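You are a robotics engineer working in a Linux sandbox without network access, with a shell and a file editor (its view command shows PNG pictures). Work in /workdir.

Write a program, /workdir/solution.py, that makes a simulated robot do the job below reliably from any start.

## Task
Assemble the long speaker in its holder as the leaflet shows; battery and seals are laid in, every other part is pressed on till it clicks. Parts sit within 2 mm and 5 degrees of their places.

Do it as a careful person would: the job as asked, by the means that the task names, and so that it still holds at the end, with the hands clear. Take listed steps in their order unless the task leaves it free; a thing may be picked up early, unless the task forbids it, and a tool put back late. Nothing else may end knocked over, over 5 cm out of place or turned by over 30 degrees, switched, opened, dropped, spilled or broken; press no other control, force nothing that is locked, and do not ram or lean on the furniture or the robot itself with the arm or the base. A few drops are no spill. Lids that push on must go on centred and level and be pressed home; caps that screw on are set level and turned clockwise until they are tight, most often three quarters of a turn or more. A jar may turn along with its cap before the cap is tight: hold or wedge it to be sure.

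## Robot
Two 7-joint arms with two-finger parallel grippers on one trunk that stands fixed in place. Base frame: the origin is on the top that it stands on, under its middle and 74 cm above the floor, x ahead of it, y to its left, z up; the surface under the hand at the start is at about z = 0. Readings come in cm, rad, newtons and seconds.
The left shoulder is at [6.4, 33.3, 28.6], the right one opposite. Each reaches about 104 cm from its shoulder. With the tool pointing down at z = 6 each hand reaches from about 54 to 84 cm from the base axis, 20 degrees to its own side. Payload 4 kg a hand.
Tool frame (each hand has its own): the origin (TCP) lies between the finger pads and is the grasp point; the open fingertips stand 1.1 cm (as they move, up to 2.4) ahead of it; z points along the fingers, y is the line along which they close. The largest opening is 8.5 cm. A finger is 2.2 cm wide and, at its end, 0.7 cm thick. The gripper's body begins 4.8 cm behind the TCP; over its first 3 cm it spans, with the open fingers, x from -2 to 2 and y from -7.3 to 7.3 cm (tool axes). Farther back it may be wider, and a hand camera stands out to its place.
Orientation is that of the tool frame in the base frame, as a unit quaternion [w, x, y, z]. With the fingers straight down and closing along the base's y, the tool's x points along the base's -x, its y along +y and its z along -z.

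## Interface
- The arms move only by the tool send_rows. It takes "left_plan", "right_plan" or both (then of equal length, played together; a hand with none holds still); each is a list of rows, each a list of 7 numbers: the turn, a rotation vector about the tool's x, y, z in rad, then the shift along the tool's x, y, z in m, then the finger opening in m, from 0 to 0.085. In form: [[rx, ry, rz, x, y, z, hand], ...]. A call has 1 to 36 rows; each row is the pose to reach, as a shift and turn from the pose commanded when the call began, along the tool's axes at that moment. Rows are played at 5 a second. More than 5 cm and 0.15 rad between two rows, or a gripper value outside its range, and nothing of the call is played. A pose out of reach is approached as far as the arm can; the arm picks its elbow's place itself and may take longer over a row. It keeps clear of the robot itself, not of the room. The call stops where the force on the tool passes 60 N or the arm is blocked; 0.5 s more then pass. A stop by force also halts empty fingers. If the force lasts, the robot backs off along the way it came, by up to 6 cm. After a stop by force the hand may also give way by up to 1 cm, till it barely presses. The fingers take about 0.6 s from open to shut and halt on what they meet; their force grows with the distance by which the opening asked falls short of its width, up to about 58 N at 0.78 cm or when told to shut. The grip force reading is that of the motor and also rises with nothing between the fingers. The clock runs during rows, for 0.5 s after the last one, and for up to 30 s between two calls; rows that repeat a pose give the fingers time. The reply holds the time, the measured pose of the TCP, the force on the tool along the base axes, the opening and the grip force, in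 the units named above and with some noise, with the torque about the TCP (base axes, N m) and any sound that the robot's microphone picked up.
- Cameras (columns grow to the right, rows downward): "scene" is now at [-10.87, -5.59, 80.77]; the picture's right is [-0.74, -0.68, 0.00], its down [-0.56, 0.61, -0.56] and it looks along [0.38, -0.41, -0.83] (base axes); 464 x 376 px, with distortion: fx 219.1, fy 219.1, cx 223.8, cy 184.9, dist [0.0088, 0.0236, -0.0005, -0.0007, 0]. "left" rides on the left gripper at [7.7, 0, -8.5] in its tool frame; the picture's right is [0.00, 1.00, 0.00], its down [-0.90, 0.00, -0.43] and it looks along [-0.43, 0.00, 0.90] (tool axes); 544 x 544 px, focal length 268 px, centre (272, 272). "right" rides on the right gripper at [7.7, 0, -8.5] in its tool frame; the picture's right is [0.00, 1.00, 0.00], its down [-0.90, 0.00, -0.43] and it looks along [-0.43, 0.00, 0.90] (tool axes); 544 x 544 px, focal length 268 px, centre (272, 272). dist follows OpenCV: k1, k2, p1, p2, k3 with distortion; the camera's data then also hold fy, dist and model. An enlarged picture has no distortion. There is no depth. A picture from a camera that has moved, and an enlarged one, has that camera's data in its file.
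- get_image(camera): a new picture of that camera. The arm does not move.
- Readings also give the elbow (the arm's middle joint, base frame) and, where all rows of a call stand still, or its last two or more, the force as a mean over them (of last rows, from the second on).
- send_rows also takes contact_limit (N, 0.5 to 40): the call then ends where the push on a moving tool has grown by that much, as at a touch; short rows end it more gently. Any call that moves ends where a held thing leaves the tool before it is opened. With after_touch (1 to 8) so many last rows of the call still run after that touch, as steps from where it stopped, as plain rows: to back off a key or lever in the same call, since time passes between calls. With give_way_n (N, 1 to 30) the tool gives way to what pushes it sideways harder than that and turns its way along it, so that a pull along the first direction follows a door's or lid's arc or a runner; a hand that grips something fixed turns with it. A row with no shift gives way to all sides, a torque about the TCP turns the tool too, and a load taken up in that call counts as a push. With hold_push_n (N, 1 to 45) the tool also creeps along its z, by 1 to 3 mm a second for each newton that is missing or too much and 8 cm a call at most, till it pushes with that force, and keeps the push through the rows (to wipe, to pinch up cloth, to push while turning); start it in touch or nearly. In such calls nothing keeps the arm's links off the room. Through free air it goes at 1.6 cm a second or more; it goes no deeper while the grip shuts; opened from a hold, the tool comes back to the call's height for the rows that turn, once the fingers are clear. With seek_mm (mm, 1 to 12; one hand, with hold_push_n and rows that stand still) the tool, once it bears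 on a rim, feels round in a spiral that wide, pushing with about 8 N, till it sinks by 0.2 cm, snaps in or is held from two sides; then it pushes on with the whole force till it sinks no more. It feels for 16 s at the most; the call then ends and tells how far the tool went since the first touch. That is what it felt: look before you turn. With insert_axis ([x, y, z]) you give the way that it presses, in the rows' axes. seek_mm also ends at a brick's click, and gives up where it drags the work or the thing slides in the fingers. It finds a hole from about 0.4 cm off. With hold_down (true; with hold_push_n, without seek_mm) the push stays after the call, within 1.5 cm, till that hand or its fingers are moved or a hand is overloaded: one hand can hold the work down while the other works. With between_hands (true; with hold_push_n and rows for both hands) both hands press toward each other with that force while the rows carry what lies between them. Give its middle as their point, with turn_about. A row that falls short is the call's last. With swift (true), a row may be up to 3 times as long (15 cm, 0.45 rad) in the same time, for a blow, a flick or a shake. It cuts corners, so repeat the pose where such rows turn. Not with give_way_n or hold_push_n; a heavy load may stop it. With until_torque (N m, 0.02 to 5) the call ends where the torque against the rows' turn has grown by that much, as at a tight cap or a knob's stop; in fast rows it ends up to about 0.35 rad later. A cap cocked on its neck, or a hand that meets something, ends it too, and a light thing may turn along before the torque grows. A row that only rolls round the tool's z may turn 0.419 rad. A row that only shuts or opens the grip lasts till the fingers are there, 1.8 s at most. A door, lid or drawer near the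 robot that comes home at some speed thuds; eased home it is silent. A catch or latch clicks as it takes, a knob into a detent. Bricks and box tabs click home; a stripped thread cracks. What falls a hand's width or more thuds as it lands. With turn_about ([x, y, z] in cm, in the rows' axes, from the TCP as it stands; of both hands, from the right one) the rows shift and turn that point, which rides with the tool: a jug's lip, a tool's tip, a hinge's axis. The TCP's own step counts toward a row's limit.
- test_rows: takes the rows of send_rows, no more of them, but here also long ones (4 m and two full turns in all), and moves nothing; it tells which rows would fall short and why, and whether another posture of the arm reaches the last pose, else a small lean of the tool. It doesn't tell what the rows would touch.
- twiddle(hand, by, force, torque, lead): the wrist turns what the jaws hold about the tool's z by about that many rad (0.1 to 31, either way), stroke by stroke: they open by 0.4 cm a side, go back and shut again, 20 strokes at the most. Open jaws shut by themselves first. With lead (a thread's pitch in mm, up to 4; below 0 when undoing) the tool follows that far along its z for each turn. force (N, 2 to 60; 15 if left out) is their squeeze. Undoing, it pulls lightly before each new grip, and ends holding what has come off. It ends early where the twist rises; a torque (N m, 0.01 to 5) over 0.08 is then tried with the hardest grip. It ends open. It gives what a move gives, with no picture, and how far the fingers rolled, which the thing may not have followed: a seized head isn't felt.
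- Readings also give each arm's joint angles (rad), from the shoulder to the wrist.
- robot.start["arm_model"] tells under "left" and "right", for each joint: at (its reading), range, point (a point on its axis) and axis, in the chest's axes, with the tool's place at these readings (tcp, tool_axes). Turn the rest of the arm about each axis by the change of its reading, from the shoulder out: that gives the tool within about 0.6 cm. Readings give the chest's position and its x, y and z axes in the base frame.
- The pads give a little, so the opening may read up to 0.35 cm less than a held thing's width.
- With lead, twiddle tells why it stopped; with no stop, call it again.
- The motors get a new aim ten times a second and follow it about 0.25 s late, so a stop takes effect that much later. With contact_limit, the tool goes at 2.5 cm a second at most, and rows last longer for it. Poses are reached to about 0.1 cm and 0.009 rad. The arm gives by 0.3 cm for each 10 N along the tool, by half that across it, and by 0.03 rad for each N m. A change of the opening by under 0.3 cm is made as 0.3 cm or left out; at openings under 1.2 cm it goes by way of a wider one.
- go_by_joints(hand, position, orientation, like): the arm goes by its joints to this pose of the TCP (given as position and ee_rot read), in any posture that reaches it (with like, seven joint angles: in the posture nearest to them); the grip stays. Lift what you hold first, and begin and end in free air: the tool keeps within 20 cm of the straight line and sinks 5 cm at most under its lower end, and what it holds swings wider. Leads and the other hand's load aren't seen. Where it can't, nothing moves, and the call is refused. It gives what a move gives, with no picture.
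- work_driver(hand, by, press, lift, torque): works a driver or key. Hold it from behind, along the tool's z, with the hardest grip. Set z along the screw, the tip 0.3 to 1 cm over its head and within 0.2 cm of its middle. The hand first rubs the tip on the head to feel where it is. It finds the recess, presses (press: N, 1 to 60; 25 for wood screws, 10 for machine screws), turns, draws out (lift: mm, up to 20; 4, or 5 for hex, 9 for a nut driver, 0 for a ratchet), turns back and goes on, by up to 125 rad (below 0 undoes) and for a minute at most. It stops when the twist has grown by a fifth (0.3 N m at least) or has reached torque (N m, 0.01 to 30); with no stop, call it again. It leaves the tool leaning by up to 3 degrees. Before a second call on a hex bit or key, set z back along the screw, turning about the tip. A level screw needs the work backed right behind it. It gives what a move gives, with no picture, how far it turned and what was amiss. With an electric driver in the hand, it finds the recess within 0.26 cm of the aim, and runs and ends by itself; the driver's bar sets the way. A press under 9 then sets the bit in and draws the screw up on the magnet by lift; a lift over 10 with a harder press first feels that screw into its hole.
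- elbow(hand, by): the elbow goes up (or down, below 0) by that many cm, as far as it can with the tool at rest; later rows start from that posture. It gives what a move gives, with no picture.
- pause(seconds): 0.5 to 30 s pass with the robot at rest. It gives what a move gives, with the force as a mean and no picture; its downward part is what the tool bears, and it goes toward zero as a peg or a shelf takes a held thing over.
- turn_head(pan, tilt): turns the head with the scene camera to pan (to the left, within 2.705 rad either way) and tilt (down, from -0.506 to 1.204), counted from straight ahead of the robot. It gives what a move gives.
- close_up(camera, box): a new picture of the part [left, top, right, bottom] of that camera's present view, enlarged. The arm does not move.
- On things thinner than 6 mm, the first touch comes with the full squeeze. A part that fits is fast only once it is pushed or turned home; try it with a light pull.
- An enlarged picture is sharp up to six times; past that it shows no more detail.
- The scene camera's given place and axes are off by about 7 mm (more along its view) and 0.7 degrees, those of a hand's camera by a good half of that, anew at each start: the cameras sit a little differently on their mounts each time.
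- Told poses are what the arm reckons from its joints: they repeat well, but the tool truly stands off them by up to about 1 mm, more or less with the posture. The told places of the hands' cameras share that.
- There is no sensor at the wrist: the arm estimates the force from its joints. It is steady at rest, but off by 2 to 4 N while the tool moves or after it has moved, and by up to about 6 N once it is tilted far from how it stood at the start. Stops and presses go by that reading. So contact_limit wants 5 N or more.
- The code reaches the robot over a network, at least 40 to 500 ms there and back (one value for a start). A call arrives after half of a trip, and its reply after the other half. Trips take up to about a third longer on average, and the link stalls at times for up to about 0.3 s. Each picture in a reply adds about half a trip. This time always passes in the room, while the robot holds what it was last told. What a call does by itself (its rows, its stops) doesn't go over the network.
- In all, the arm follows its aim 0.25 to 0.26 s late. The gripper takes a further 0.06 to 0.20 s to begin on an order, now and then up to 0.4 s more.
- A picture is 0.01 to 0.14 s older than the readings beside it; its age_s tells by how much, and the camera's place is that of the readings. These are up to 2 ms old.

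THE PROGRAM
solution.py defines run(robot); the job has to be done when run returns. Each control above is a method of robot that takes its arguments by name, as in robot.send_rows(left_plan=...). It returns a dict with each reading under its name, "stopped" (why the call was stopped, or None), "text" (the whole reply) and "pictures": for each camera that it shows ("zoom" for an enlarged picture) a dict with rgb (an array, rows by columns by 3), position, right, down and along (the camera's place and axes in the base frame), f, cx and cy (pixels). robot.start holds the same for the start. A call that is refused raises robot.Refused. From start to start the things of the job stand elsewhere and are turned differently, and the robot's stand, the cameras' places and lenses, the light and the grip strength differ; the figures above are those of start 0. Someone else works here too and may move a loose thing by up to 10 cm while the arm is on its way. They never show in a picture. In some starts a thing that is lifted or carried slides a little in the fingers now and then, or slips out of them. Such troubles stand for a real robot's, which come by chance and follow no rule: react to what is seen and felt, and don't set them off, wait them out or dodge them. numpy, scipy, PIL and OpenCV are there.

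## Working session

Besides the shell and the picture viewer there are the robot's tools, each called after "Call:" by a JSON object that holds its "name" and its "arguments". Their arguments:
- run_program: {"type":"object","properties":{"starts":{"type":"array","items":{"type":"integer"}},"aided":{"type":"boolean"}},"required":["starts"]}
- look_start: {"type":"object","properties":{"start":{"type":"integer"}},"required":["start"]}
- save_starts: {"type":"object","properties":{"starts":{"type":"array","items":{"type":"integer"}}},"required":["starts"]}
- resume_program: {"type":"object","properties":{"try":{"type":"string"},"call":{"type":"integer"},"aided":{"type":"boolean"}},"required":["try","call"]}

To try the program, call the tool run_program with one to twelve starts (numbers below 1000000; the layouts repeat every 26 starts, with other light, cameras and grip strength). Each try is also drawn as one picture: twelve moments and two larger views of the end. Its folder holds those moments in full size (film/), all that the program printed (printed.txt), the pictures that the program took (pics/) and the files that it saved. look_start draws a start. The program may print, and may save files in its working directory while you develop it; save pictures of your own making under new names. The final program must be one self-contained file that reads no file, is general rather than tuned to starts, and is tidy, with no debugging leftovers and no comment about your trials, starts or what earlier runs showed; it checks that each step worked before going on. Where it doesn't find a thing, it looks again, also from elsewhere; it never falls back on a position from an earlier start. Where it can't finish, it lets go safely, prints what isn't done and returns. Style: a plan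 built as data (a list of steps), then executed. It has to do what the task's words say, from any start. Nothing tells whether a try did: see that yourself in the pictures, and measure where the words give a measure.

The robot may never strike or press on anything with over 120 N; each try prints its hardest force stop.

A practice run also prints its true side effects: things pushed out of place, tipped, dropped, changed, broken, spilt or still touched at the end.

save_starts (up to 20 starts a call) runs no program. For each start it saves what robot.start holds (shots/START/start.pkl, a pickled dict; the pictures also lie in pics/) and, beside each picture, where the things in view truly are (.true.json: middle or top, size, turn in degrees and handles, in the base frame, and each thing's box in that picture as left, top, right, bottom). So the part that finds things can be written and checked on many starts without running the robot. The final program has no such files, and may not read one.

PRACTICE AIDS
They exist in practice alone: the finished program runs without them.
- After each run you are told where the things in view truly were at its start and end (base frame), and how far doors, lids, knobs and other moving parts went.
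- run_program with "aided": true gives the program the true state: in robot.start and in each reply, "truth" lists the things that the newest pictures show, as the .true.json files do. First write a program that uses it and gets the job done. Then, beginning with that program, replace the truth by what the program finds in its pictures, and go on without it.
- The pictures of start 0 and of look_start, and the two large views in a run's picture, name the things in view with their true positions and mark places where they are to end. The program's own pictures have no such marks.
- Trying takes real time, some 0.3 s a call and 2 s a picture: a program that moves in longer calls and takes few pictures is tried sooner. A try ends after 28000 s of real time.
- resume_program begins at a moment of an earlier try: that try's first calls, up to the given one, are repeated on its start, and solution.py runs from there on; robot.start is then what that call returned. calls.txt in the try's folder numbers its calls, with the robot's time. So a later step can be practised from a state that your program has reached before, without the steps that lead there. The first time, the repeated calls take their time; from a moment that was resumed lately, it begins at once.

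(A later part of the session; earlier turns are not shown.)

```bash
cd /workdir; wc -l src/*.py dev/*.py; cat src/a_geom.py src/b_models.py
```

```text
  190 src/a_geom.py
  175 src/b_models.py
  100 src/c_vision.py
  163 src/d_arms.py
  135 src/e_room.py
  194 src/g_job.py
   75 dev/base.py
   13 dev/cal1.py
   18 dev/cal2.py
   39 dev/cal3.py
   38 dev/cal4.py
   24 dev/cal5.py
   13 dev/cal6.py
   12 dev/cal7.py
   17 dev/dbg.py
   15 dev/e1.py
  107 dev/lab.py
   20 dev/lab2.py
   11 dev/mont.py
    9 dev/t1.py
   34 dev/t2.py
   44 dev/x1.py
   18 dev/x2.py
 1464 total
"""Assembles the long speaker in its holder, step by step as the leaflet shows.

Lengths are in cm and angles in rad unless a name says otherwise. A pose is a 4 x 4 matrix.
"""
from dataclasses import dataclass, field, replace
from functools import cache

import cv2
import numpy as np
from scipy.spatial.transform import Rotation


# ---------------------------------------------------------------- poses

def turn(axis, angle):
    cos, sin = np.cos(angle), np.sin(angle)
    if axis == "y":
        return np.array([[cos, 0, sin], [0, 1, 0], [-sin, 0, cos]])
    return np.array([[cos, -sin, 0], [sin, cos, 0], [0, 0, 1]])


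def pose(position=(0, 0, 0), axes=None):
    result = np.eye(4)
    result[:3, 3] = position
    if axes is not None:
        result[:3, :3] = axes
    return result


def flat_pose(x, y, z, yaw):
    return pose((x, y, z), turn("z", yaw))


def nudge(step):
    """The pose for a step (x, y, z, rotation vector)."""
    return pose(step[:3], Rotation.from_rotvec(step[3:]).as_matrix())


def step_of(frame):
    return np.r_[frame[:3, 3], Rotation.from_matrix(frame[:3, :3]).as_rotvec()]


def inverse(frame):
    return pose(-frame[:3, :3].T @ frame[:3, 3], frame[:3, :3].T)


def carry(frame, points):
    return np.asarray(points, float) @ frame[:3, :3].T + frame[:3, 3]


def shifted(frame, by):
    return pose(frame[:3, 3] + by, frame[:3, :3])


def yaw_of(frame):
    return np.arctan2(frame[1, 0], frame[0, 0])


def unit(vectors):
    return vectors / np.maximum(np.linalg.norm(vectors, axis=-1, keepdims=True), 1e-9)


# ---------------------------------------------------------------- shapes

UP = np.array([0.0, 0.0, 1.0])


@dataclass(frozen=True)
class Block:
    """An upright prism over a rectangle with round corners; holes are blocks taken out of it."""
    x: float
    y: float
    length: float
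    width: float
    foot: float
    top: float
    corner: float = 0.0
    bevel: float = 0.0
    holes: tuple = ()
    edges: str = "top foot side"
    colour: str = ""

    def moved(self, x, y, z):
        return replace(self, x=self.x + x, y=self.y + y, foot=self.foot + z, top=self.top + z,
                       holes=tuple(hole.moved(x, y, z) for hole in self.holes))

    def outside(self, points):
        """How far points lie outside the outline, seen from above."""
        a = np.abs(points[..., 0] - self.x) - self.length / 2 + self.corner
        b = np.abs(points[..., 1] - self.y) - self.width / 2 + self.corner
        return np.hypot(np.maximum(a, 0), np.maximum(b, 0)) + np.minimum(np.maximum(a, b), 0) - self.corner

    def distance(self, points):
        side = self.outside(points)
        for hole in self.holes:
            side = np.maximum(side, -hole.outside(points))
        level = np.maximum(self.foot - points[..., 2], points[..., 2] - self.top)
        return np.hypot(np.maximum(side, 0), np.maximum(level, 0)) + np.minimum(np.maximum(side, level), 0)

    def hides(self, eye, points, grow=-0.02):
        """Which of the points the block hides from the eye."""
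        low = np.array([self.x - self.length / 2, self.y - self.width / 2, self.foot]) - grow
        high = np.array([self.x + self.length / 2, self.y + self.width / 2, self.top]) + grow
        rays = eye - points + 1e-9
        a, b = (low - points) / rays, (high - points) / rays
        enter = np.maximum(np.minimum(a, b).max(1), 0.004)
        leave = np.minimum(np.maximum(a, b).min(1), 1.0)
        hidden = enter < leave
        along = enter[hidden, None] + (leave - enter)[hidden, None] * np.linspace(0.01, 0.99, 7)
        inner = points[hidden, None] + along[..., None] * rays[hidden, None]
        solid = self.outside(inner) < grow
        for hole in self.holes:
            solid &= hole.outside(inner) > -grow
        hidden[hidden] = solid.any(1)
        return hidden

    def outline(self, spacing):
        """Points round the outline, with their outward normals."""
        half = np.array([self.length, self.width]) / 2 - self.corner
        corners = half * np.array([[1, 1], [-1, 1], [-1, -1], [1, -1]])
        points, angles = [], []
        for k in range(4):
            start, end = corners[k - 1], corners[k]
            for t in spread(np.linalg.norm(end - start), spacing):
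                points.append(start + (end - start) * t)
                angles.append(k * np.pi / 2)
            for t in spread(self.corner * np.pi / 2, spacing):
                points.append(end)
                angles.append((k + t) * np.pi / 2)
        normals = np.c_[np.cos(angles), np.sin(angles), np.zeros(len(angles))]
        return np.c_[np.reshape(points, (-1, 2)) + (self.x, self.y), normals[:, 2]] + self.corner * normals, normals

    def edge_samples(self, spacing, sign=1):
        """Rows of (core point, one face's normal, the other's, radius) along the block's edges."""
        points, normals = self.outline(spacing)
        normals = normals * sign
        rows = []
        for name, level, face in (("top", self.top, UP), ("foot", self.foot, -UP)):
            if name in self.edges:
                core = points + level * UP - self.bevel * (normals + face)
                rows.append(np.c_[core, normals, np.tile(np.r_[face, self.bevel], (len(core), 1))])
        if "side" in self.edges and sign > 0:
            radius, height = max(self.corner, self.bevel), self.top - self.foot - 2 * self.bevel
            for a, b in ((1, 1), (-1, 1), (-1, -1), (1, -1)):
                x, y = self.x + a * (self.length / 2 - radius), self.y + b * (self.width / 2 - radius)
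                for t in spread(height, spacing):
                    rows.append([[x, y, self.foot + self.bevel + t * height, a, 0, 0, 0, b, 0, radius]])
        rows += [hole.edge_samples(spacing, -1) for hole in self.holes]
        return np.vstack(rows) if rows else np.zeros((0, 10))


def spread(length, spacing):
    count = int(length / spacing + 0.4321)
    return (np.arange(count) + 0.5) / max(count, 1)


def rod(x, y, diameter, foot, top, **rest):
    return Block(x, y, diameter, diameter, foot, top, diameter / 2, **rest)


class Shape:
    """A body made of blocks."""

    def __init__(self, spacing, *blocks):
        self.blocks = blocks
        self.samples = np.vstack([block.edge_samples(spacing) for block in blocks])
        self.low = np.min([(b.x - b.length / 2, b.y - b.width / 2, b.foot) for b in blocks], axis=0)
        self.high = np.max([(b.x + b.length / 2, b.y + b.width / 2, b.top) for b in blocks], axis=0)
        self.middle = (self.low + self.high) / 2
        self.corners = np.stack(np.meshgrid(*zip(self.low, self.high)), axis=-1).reshape(-1, 3)
        self.radius = np.linalg.norm(self.high - self.low) / 2

    def distance(self, points):
        return np.min([block.distance(points) for block in self.blocks], axis=0)

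    def hides(self, eye, points, grow=-0.02):
        return np.any([block.hides(eye, points, grow) for block in self.blocks], axis=0)

    def edges_seen(self, eye):
        """Points and directions of the edges that an eye (in the shape's frame) sees."""
        core, first, second = self.samples[:, :3], self.samples[:, 3:6], self.samples[:, 6:9]
        radius = self.samples[:, 9]
        sight, along, middle = unit(eye - core), np.cross(first, second), unit(first + second)
        faces = ((first * sight).sum(1) > 0).astype(int) + ((second * sight).sum(1) > 0)
        grazing = unit(np.cross(along, sight))
        grazing *= np.sign((grazing * middle).sum(1, keepdims=True))
        points = core + radius[:, None] * np.where(faces[:, None] == 1, grazing, middle)
        keep = (faces == 1) | (faces == 2) & (radius < 0.13)
        keep[keep] = ~self.hides(eye, points[keep] + 0.02 * sight[keep], -0.02 - self.blocks[0].bevel / 3)
        return points[keep], along[keep]


# ---------------------------------------------------------------- the speaker and its parts

BOTH = (1, -1)
ALONG, ACROSS = 0.0, np.pi / 2


@dataclass(frozen=True)
class Grip:
    """Where the fingers take a part: at x, closing in a direction, on faces between two heights."""
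    x: float
    direction: float
    width: float
    low: float
    high: float
    slack: float = 0.5
    squeeze: float = 0.9
    slide: float = 0.0


@dataclass(frozen=True, eq=False)
class Kind:
    """A kind of part; it looks the same in so many turns about its upright axis."""
    name: str
    shape: Shape
    turns: int
    grips: tuple


ROUND = 24

SHELL = Shape(
    0.12,
    Block(0, 0, 19, 5.6, 0.8, 4.8, 0.5, edges="top", colour="grey",
          holes=(Block(0, 0, 18.4, 5, 1.2, 4.8, 0.2, edges="top"),)),
    Block(0, 0, 19, 5.6, 0.8, 1.2, 0.5, edges="", colour="grey"),
    *(Block(x, 0, 0.25, 1.6, 1.2, 1.9, edges="top") for x in (-8.375, -1.625)),
    *(Block(x, 1.3 * side, 0.8, 0.3, 1.2, 1.9, edges="top") for x in (-7.2, -3.6) for side in BOTH),
    *(rod(x, 1.7 * side, 0.8, 1.2, 1.8, edges="top") for x in (1.2, 6.4, 8.4) for side in BOTH))

HOLDER = Shape(
    0.2,
    Block(0, 0, 23.6, 9.6, 0, 0.8, edges="top"),
    *(Block(6.5 * end, 3.41 * side, 2.95, 1.15, 0.8, 2.6, bevel=0.15, colour="blue") for end in BOTH for side in BOTH),
    *(Block(10.11 * end, 0, 1.15, 2.95, 0.8, 2.6, bevel=0.15, colour="blue") for end in BOTH))

BATTERY = Kind("battery", Shape(
    0.08,
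    Block(0, 0, 6.4, 2.2, 0, 1.6, 0.3, 0.3, colour="amber"),
    Block(0, 0, 4.8, 1.6, 1.5, 1.61, edges="", colour="blue")),
    2, (Grip(2.75, ACROSS, 2.2, 0.8, 1.6, slack=0.1, slide=1.9),))

CLIP = Kind("clip", Shape(
    0.05,
    Block(0, 0, 1.4, 2.9, 1.0, 1.3, bevel=0.06, edges="top side", colour="white"),
    *(Block(0, 1.3 * side, 1.4, 0.3, 0, 1.0, edges="foot side") for side in BOTH)),
    2, (Grip(0, ALONG, 1.4, 0.93, 1.3),))

BOARD = Kind("board", Shape(
    0.08,
    Block(0, 0, 8.2, 4.4, 0, 0.16, colour="green",
          holes=(rod(-3.6, -1.7, 0.47, 0, 0.16, edges="top"), rod(1.6, 1.7, 0.47, 0, 0.16, edges="top"))),
    Block(-2.7, 0, 1.8, 0.8, 0.16, 0.56, colour="black"),
    *(Block(0.2 + 0.3525 * fin, 0, 0.19, 1.6, 0.16, 1.56, edges="top") for fin in range(-2, 3)),
    *(Block(2.8, y, 1.2, 1.2, 0.16, 0.86, edges="top") for y in (1.1, -1.5)),
    rod(2.8, 1.1, 0.6, 0.86, 4.35, bevel=0.12, edges="top side"),
    rod(2.8, -1.5, 0.6, 0.86, 4.15, bevel=0.12, edges="top side", colour="black"),
    *(rod(x, y, 0.56, 0.16, 0.86, edges="top") for x, y in ((-1.2, 1.6), (-0.4, 1.7), (0.4, -1.7)))),
    1, (Grip(0.2, ACROSS, 1.6, 0.96, 1.56, slack=0.4), Grip(0.2, ALONG, 1.6, 0.96, 1.56, slack=0.4)))

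MODULE = Kind("module", Shape(
    0.05,
    Block(0, 0, 2.4, 1.4, 0.4, 0.6, edges="top side", colour="red"),
    *(Block(0, 0.575 * side, 2.4, 0.25, 0, 0.4, edges="foot side") for side in BOTH),
    Block(0, 0, 1.6, 1.15, 0.6, 1.0, edges="top side")),
    2, (Grip(0, ACROSS, 1.4, 0.12, 0.6),))

BAFFLE = Kind("baffle", Shape(
    0.1,
    Block(0, 0, 19, 5.6, 0.6, 1.0, 0.5, colour="black",
          holes=(*(rod(x, 0, 3.3, 0.6, 1.0, edges="foot") for x in (-6.6, 2.8)), rod(-1.9, 0, 2.85, 0.6, 1.0),
                 *(rod(7.6, y, 0.78, 0.6, 1.0) for y in (1.1, -1.5)))),
    *(rod(x, 0, 3.6, 1.0, 1.35, edges="top", holes=(rod(x, 0, 3.3, 1.0, 1.35, edges="top"),)) for x in (-6.6, 2.8)),
    *(rod(x, 2.3 * side, 0.32, 1.0, 1.7, edges="") for x in (-9, 5.2) for side in BOTH),
    *(Block(0, 2.325 * side, 17, 0.25, 0, 0.6, edges="") for side in BOTH)),
    1, (Grip(0.3, ACROSS, 5.6, 0.6, 1.0, slack=0.8),))

SEAL = Kind("seal", Shape(
    0.06,
    rod(0, 0, 4.4, 0, 0.4, colour="orange", holes=(rod(0, 0, 3.7, 0, 0.4),))),
    ROUND, (Grip(0, ALONG, 4.4, 0.1, 0.4, squeeze=0.12),))

DRIVER = Kind("driver", Shape(
    0.06,
    rod(0, 0, 4.4, 2.0, 2.5, colour="black"),
    rod(0, 0, 3.2, 2.5, 2.55, edges="foot", holes=(rod(0, 0, 2.46, 2.5, 2.55, edges="foot"),)),
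    rod(0, 0, 1.0, 2.5, 2.55, edges="top", colour="amber"),
    rod(0, 0, 3.2, 1.65, 2.0, edges=""),
    rod(0, 0, 2.2, 0, 1.65, edges="")),
    ROUND, (Grip(0, ALONG, 4.4, 1.85, 2.5),))

DISC = Kind("bass disc", Shape(
    0.06,
    rod(0, 0, 3.6, 0.5, 0.9, colour="black"),
    rod(0, 0, 2.2, 0.9, 1.6, bevel=0.08, edges="top side", colour="grey"),
    rod(0, 0, 2.75, 0, 0.5, edges="")),
    ROUND, (Grip(0, ALONG, 2.2, 1.0, 1.55),))

BUTTON = Kind("button", Shape(0.04, rod(0, 0, 1.4, 0, 1.1, bevel=0.08, colour="orange")),
              ROUND, (Grip(0, ALONG, 1.4, 0.25, 1.05),))

KNOB = Kind("knob", Shape(0.05, rod(0, 0, 1.97, 0, 1.5, bevel=0.1, colour="black")),
            ROUND, (Grip(0, ALONG, 2.0, 0.4, 1.45),))

GRILLE = Kind("grille", Shape(
    0.1,
    Block(0, 0, 15.2, 5.6, 0, 1.6, 0.5, colour="grey", holes=(Block(0, 0, 14.36, 4.76, 1.5, 1.6, edges="top"),)),
    Block(0, 0, 14.36, 4.76, 1.3, 1.5, edges="", colour="black")),
    2, (Grip(0, ACROSS, 5.6, 0.4, 1.6, slack=0.8),))


# ---------------------------------------------------------------- the gripper

WIDE_OPEN = 8.5
DOWN = np.diag([-1.0, 1.0, -1.0])
MOUNT = pose((7.7, 0, -8.44), Rotation.from_euler("zy", (np.pi / 2, -0.4459)).as_matrix())


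def tip_ahead(opening):
    """How far the fingertips stand ahead of the tool's origin."""
    return np.sqrt(33.05 - (opening / 2 - 0.57) ** 2) - 3.3


@cache
def gripper_shape(opening):
    """What the gripper hides from its own camera."""
    half, tip = opening / 2, tip_ahead(opening)
    fingers = [Block(0, side * (half + inner + thick / 2), wide, thick, tip - foot, tip - top, edges="")
               for side in BOTH
               for wide, inner, thick, top, foot in ((2.2, 0, 0.7, 0, 3.8), (1.5, 0.7, 0.7, 0.6, 3.8),
                                                     (2.8, 0.1, 3.4, 3.7, 6.5), (4.0, -0.3, 4.5, 5.5, 9.0))]
    return Shape(1.0, *fingers, Block(0, 0, 2.4, 8, -12, -4.8, edges=""), rod(0, 0, 7.6, -12, -7.2, edges=""))


@cache
def gripper_balls(opening):
    """Balls (x, y, z, radius) in the tool's frame that cover the hand and keep it clear of things."""
    half, tip = opening / 2, tip_ahead(opening)
    pads = [(x, y, back, 0) for x in np.linspace(-1.1, 1.1, 5) for y in (0.12, 0.72) for back in (0, 0.5, 1.2, 2.0, 3.0)]
    carriers = [(x, 1.33, back, 0) for x in (-0.75, 0, 0.75) for back in (1.0, 1.7, 2.4, 3.1, 3.7)]
    knuckles = [(x, y, back, radius) for x in (-0.5, 0.5)
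                for y, back, radius in ((1.2, 4.7, 0.9), (2.3, 5.3, 1.1), (2.0, 7.0, 1.8), (1.5, 9.0, 2.0))]
    fingers = [(x, side * (half + y), tip - back, radius) for x, y, back, radius in pads + carriers + knuckles
               for side in BOTH]
    body = [(0, 0, -7.3, 2.6), (0, 4.6, -9.5, 2.6), (0, -4.6, -9.5, 2.6), (8.2, 0, -9.8, 3.6), (5, 0, -12.5, 3.0),
            *((0, 0, -z, 4.8) for z in (12, 16, 20, 24, 28, 31))]
    return np.array(fingers + body)


class FingerEdges:
    """Edges of the wide open gripper that its own camera sees."""
    LINES = (((1.1, 4.88, -2.5), (1.1, 4.88, 0.4)), ((1.1, 4.39, -2.5), (1.1, 4.39, 0.4)),
             ((-1.1, 4.25, -2.4), (-1.1, 4.25, 0.4)), ((1.1, 4.45, -2.62), (1.1, 4.8, -2.62)),
             ((0.95, 4.4, 0.94), (0.95, 4.8, 0.94)), ((1.13, 0.85, -4.87), (1.13, 1.4, -4.87)),
             ((1.13, 0.1, -5.045), (1.13, 0.7, -4.895)))

    def __init__(self):
        ends = np.array([np.multiply(line, (1, side, 1)) for line in self.LINES for side in BOTH])
        share = np.linspace(0, 1, 16)[:, None, None]
        self.points = (ends[:, 0] * (1 - share) + ends[:, 1] * share).reshape(-1, 3)
        self.directions = np.tile(unit(ends[:, 1] - ends[:, 0]), (len(share), 1))

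    def edges_seen(self, eye):
        return self.points, self.directions
```

```bash
cd /workdir; cat src/c_vision.py src/d_arms.py
```

```text
# ---------------------------------------------------------------- fitting shapes to pictures

def camera_pose(picture):
    left, _, right = np.linalg.svd(np.c_[picture["right"], picture["down"], picture["along"]])
    return pose(picture["position"], left @ right)


class View:
    """A picture with its camera's pose, and the (shape, frame) pairs that may hide things in it."""

    def __init__(self, picture, camera, hiders=()):
        self.rgb, self.camera, self.hiders = picture["rgb"], camera, list(hiders)
        self.eye, self.size = camera[:3, 3], np.array(self.rgb.shape[1::-1])
        self.focal, self.centre = picture["f"], np.array([picture["cx"], picture["cy"]]) - 0.5
        self.tone = np.log(cv2.GaussianBlur(self.rgb.astype(np.float32), (0, 0), 0.8) + 20)

    def depth(self, points):
        return np.maximum((points - self.eye) @ self.camera[:3, 2], 1e-3)

    def project(self, points):
        return self.centre + self.focal * ((points - self.eye) @ self.camera[:3, :2]) / self.depth(points)[..., None]

    def shows(self, points):
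        pixels = self.project(points)
        seen = ((pixels > 4) & (pixels < self.size - 5)).all(1)
        for shape, frame in self.hiders:
            back = inverse(frame)
            seen[seen] = ~shape.hides(carry(back, self.eye), carry(back, points[seen]), 0.06)
        return seen

    def edges(self, shape, frame):
        """The shape's visible edge points, their pixels and the edges' normals in the picture."""
        points, directions = shape.edges_seen(carry(inverse(frame), self.eye))
        points, directions = carry(frame, points), directions @ frame[:3, :3].T
        seen = self.shows(points)
        points, pixels = points[seen], self.project(points[seen])
        tangents = unit(self.project(points + 1e-3 * directions[seen]) - pixels)
        return points, pixels, tangents[:, ::-1] * (-1, 1)

    def nearest_edges(self, pixels, normals, reach):
        """For each pixel, the way along its normal to the likeliest edge, and that edge's weight."""
        span = int(3 * reach) + 3
        steps = np.arange(-span, span + 0.1, 0.5)
        line = pixels[:, None] + steps[:, None] * normals[:, None]
        aside = normals[:, None, ::-1] * (-1, 1)
        profile = np.mean([sample(self.tone, line + k * aside) for k in range(-2, 3)], axis=0)
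        slope, steps = np.linalg.norm(profile[:, 4:] - profile[:, :-4], axis=2) / 2, steps[3:-3]
        before, here, after = slope[:, :-2], slope[:, 1:-1], slope[:, 2:]
        weight = (here >= before) * (here > after) * (here > 0.012) * here / (here + 0.06)
        weight = weight * np.exp(-steps ** 2 / (2 * reach ** 2))
        best = np.arange(len(pixels)), weight.argmax(1)
        bend = np.minimum(before[best] - 2 * here[best] + after[best], -1e-9)
        return steps[best[1]] + 0.5 * np.clip(0.5 * (before[best] - after[best]) / bend, -1, 1), weight[best]


def sample(image, pixels):
    return cv2.remap(image, pixels.astype(np.float32), None, cv2.INTER_LINEAR, borderMode=cv2.BORDER_REPLICATE)


@dataclass
class Fit:
    frame: np.ndarray
    match: float


def fit(views, shape, frame, leeway, pivot=None, reach=0.15):
    """Moves the frame till the shape's edges lie on those in the views.

    The leeway tells how far it is likely to move along and about the pivot's axes.
    """
    pivot = frame if pivot is None else pivot
    held, stiffness = inverse(pivot) @ frame, np.diag(1 / np.maximum(leeway, 1e-5) ** 2)
    step, match = np.zeros(6), 0.0
    for width in np.geomspace(reach, 0.02, 5).tolist() + [0.02]:
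        now = pivot @ nudge(step)
        rows = np.vstack([edge_rows(view, shape, now @ held, now, width) for view in views])
        if len(rows) < 12:
            return Fit(frame, 0.0)
        slopes, gaps, scales, weights = rows[:, :6], rows[:, 6], rows[:, 7], rows[:, 8]
        change = np.zeros(6)
        for _ in range(4):
            trust = weights / (1 + ((gaps - slopes @ change) / scales) ** 2) * 40 / len(rows) / (scales / 2) ** 2
            change = np.linalg.solve((slopes.T * trust) @ slopes + stiffness, (slopes.T * trust) @ gaps - stiffness @ step)
        step, match = step + change, weights.mean()
    return Fit(pivot @ nudge(step) @ held, match)


def edge_rows(view, shape, frame, pivot, width):
    """For each edge point: its slopes by a step of the pivot, its gap, the gap's scale and a weight."""
    points, pixels, normals = view.edges(shape, frame)
    if len(points) < 3:
        return np.zeros((0, 9))
    pixel_size = view.depth(points) / view.focal
    reach = max(width / np.median(pixel_size), 1.0)
    gaps, weights = view.nearest_edges(pixels, normals, reach)
    outward = ((pixels - view.centre) * normals).sum(1) / view.focal
    slopes = np.c_[normals, -outward] @ view.camera[:3, :3].T @ pivot[:3, :3]
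    return np.c_[slopes, np.cross(carry(inverse(pivot), points), slopes), gaps * pixel_size, reach * pixel_size, weights]


# ---------------------------------------------------------------- the arms

UPPER_ARM, FOREARM, WRIST_TO_TOOL = 42.08, 31.43, 30.95
SHOULDER = {"left": np.array([6.0, 33.0, 28.58]), "right": np.array([6.0, -33.0, 28.58])}
JOINT_SIGNS = {"left": np.array([-1, 1, 1, 1, 1, 1, 1]), "right": np.array([1, 1, -1, 1, -1, 1, -1])}
JOINT_LOW = np.array([-2.6, -0.25, 0, 0.3, -2.0, 0.2, -2.85])
JOINT_HIGH = np.array([2.6, 1.6, 0, 2.5, 2.0, 1.95, 2.85])
HALF_TURN = np.diag([-1.0, -1.0, 1.0])
GIVE = np.array([0.015, 0.015, 0.03])


class Trouble(Exception):
    """A step did not go as it should."""


def joints_for(side, tool):
    """The joint angles for a tool pose, with the elbow up, or None where it is too far."""
    wrist = tool[:3, 3] - WRIST_TO_TOOL * tool[:3, 2] - SHOULDER[side]
    bend = (wrist @ wrist - UPPER_ARM ** 2 - FOREARM ** 2) / (2 * UPPER_ARM * FOREARM)
    if abs(bend) > 1:
        return None
    elbow, swing = np.arccos(bend), np.arctan2(wrist[1], wrist[0])
    lift = np.arctan2(np.hypot(*wrist[:2]), wrist[2]) - np.arctan2(FOREARM * np.sin(elbow), UPPER_ARM + FOREARM * bend)
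    rest = (turn("z", swing) @ turn("y", lift + elbow)).T @ tool[:3, :3] @ HALF_TURN
    return np.array([swing, lift, 0, elbow, np.arctan2(rest[1, 2], rest[0, 2]), np.arccos(np.clip(rest[2, 2], -1, 1)),
                     np.arctan2(rest[2, 1], -rest[2, 0])])


def tool_at(side, joints):
    swing, lift, _, elbow = joints[:4]
    upper, fore = turn("z", swing) @ turn("y", lift), turn("z", swing) @ turn("y", lift + elbow)
    axes = fore @ turn("z", joints[4]) @ turn("y", joints[5]) @ turn("z", joints[6]) @ HALF_TURN
    return pose(SHOULDER[side] + UPPER_ARM * upper[:, 2] + FOREARM * fore[:, 2] + WRIST_TO_TOOL * axes[:, 2], axes)


def arm_balls(side, joints):
    """Balls that cover the upper arm and the forearm."""
    swing = turn("z", joints[0])
    elbow = SHOULDER[side] + UPPER_ARM * swing @ turn("y", joints[1])[:, 2]
    wrist = elbow + FOREARM * swing @ turn("y", joints[1] + joints[3])[:, 2]
    centres = np.vstack([np.linspace(SHOULDER[side], elbow, 6)[2:], np.linspace(elbow, wrist, 5)[1:]])
    return np.c_[centres, np.full(len(centres), 6.0)]


def reaches(side, tool, count=7):
    joints = joints_for(side, tool)
    return joints is not None and ((JOINT_LOW <= joints) & (joints <= JOINT_HIGH))[:count].all()


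def between(start, end, stride, swing=0.12):
    """Poses along the straight way from start to end, the end among them."""
    step = step_of(inverse(start) @ end)
    count = int(max(np.linalg.norm(step[:3]) / stride, np.linalg.norm(step[3:]) / swing)) + 1
    return [start @ nudge(step * (k + 1) / count) for k in range(count)]


class Hand:
    """One arm with its gripper and camera."""

    def __init__(self, robot, side):
        self.robot, self.side = robot, side
        self.mount_error, self.offset = None, np.zeros(3)
        self.opening, self.sounds = WIDE_OPEN, ""
        self.read(robot.start)
        self.aim = self.reading

    @property
    def pose(self):
        return shifted(self.reading, self.offset)

    def read(self, reply):
        axes = Rotation.from_quat(np.roll(reply[self.side + "_ee_rot"], -1)).as_matrix()
        self.reading = pose(reply[self.side + "_position"], axes)
        self.force = np.array(reply[self.side + "_wrist_force"])
        self.width = reply[self.side + "_width"]
        self.joints = reply[self.side + "_joint angles"] * JOINT_SIGNS[self.side]
        self.reply = reply

    def play(self, poses, **options):
        """Sends the tool through the poses in one call; tells why it was stopped, if it was."""
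        goals = [shifted(goal, -self.offset) for goal in poses]
        steps = [step_of(inverse(self.aim) @ goal) for goal in goals]
        rows = [[*step[3:].tolist(), *(step[:3] / 100).tolist(), self.opening / 100] for step in steps]
        self.read(self.robot.send_rows(**{self.side + "_plan": rows}, **options))
        lag = self.reading[:3, 3] - goals[-1][:3, 3]
        if self.reply["stopped"] or "hold_push_n" in options or np.linalg.norm(lag) > 0.4:
            self.aim = shifted(self.reading, -GIVE * self.force)
        elif np.linalg.norm(self.force) < 5:
            self.aim = shifted(pose(goals[-1][:3, 3], self.reading[:3, :3]), 0.35 * lag)
        else:
            self.aim = goals[-1]
        return self.reply["stopped"]

    def follow(self, waypoints, stride=3.0, **options):
        """Sends the tool along straight lines; a repeated waypoint is a rest."""
        poses = [shifted(self.aim, self.offset)]
        for waypoint in waypoints:
            poses += between(poses[-1], waypoint, stride)
        for first in range(1, len(poses), 22):
            stopped = self.play(poses[first:first + 22], **options)
            if stopped:
                return stopped
        return None

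    def go(self, *waypoints, stride=3.0, **options):
        """A move that has to arrive."""
        stopped = self.follow([*waypoints, waypoints[-1]], stride, **options)
        if stopped or np.linalg.norm(self.pose[:3, 3] - waypoints[-1][:3, 3]) > 0.6:
            raise Trouble(f"the {self.side} hand did not arrive: {stopped or 'it fell short'}")

    def swing_to(self, goal):
        """Goes by the joints, which also puts the elbow up; tells whether that was possible."""
        orientation = np.roll(Rotation.from_matrix(goal[:3, :3]).as_quat(), 1)
        like = joints_for(self.side, goal) * JOINT_SIGNS[self.side]
        try:
            self.read(self.robot.go_by_joints(hand=self.side, position=goal[:3, 3].tolist(),
                                              orientation=orientation.tolist(), like=like.tolist()))
        except self.robot.Refused:
            return False
        arrived = not self.reply["stopped"] and np.linalg.norm(self.reading[:3, 3] - goal[:3, 3]) < 0.3
        self.aim = pose(goal[:3, 3], self.reading[:3, :3]) if arrived else self.reading
        return arrived

    def rise(self, height, stride=1.5):
        self.go(shifted(self.pose, height * UP), stride=stride)

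    def set_opening(self, opening):
        self.opening = float(np.clip(opening, 0, WIDE_OPEN))
        self.play([shifted(self.aim, self.offset)] * 2)

    def picture(self, box=None):
        if box is None:
            return self.robot.get_image(camera=self.side)["pictures"][self.side]
        return self.robot.close_up(camera=self.side, box=[float(edge) for edge in box])["pictures"]["zoom"]

    def box_round(self, points):
        """The square part of the camera's view that holds the points."""
        seen = carry(inverse(self.pose @ MOUNT @ self.mount_error), points)
        pixels = np.clip(272 + 267.9 * seen[:, :2] / np.maximum(seen[:, 2:], 1), 0, 544)
        half = np.clip(np.ptp(pixels, axis=0).max() / 2 + 8, 46, 272)
        middle = np.clip((pixels.min(0) + pixels.max(0)) / 2, half, 544 - half)
        return np.r_[middle - half, middle + half]

    def look(self, points=None):
        """A view of the points, or the camera's whole view."""
        picture = self.picture(None if points is None else self.box_round(points))
        camera = camera_pose(picture)
        tool = camera @ inverse(MOUNT)
        self.offset = tool[:3, 3] - self.reading[:3, 3]
        return View(picture, camera @ self.mount_error, [(gripper_shape(round(self.width, 1)), tool)])

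    def calibrate(self):
        """Finds how the camera really sits, from the edges of the open fingers."""
        boxes = ((40, 270, 230, 460), (314, 270, 504, 460), (182, 364, 362, 544))
        views = [View(self.picture(box), MOUNT) for box in boxes]
        guesses = [pose(MOUNT[:3, :3] @ (x, y, z)) for x in (-0.5, 0, 0.5) for y in (-0.5, 0, 0.5) for z in (-0.6, 0, 0.6)]
        fits = [fit(views, FingerEdges(), guess, [0.5] * 3 + [0.006] * 3, MOUNT, 0.3) for guess in guesses]
        best = max(fits, key=lambda found: found.match)
        if best.match < 0.5:
            raise Trouble(f"the {self.side} camera does not see its fingers well")
        self.mount_error = inverse(best.frame @ MOUNT) @ MOUNT
```

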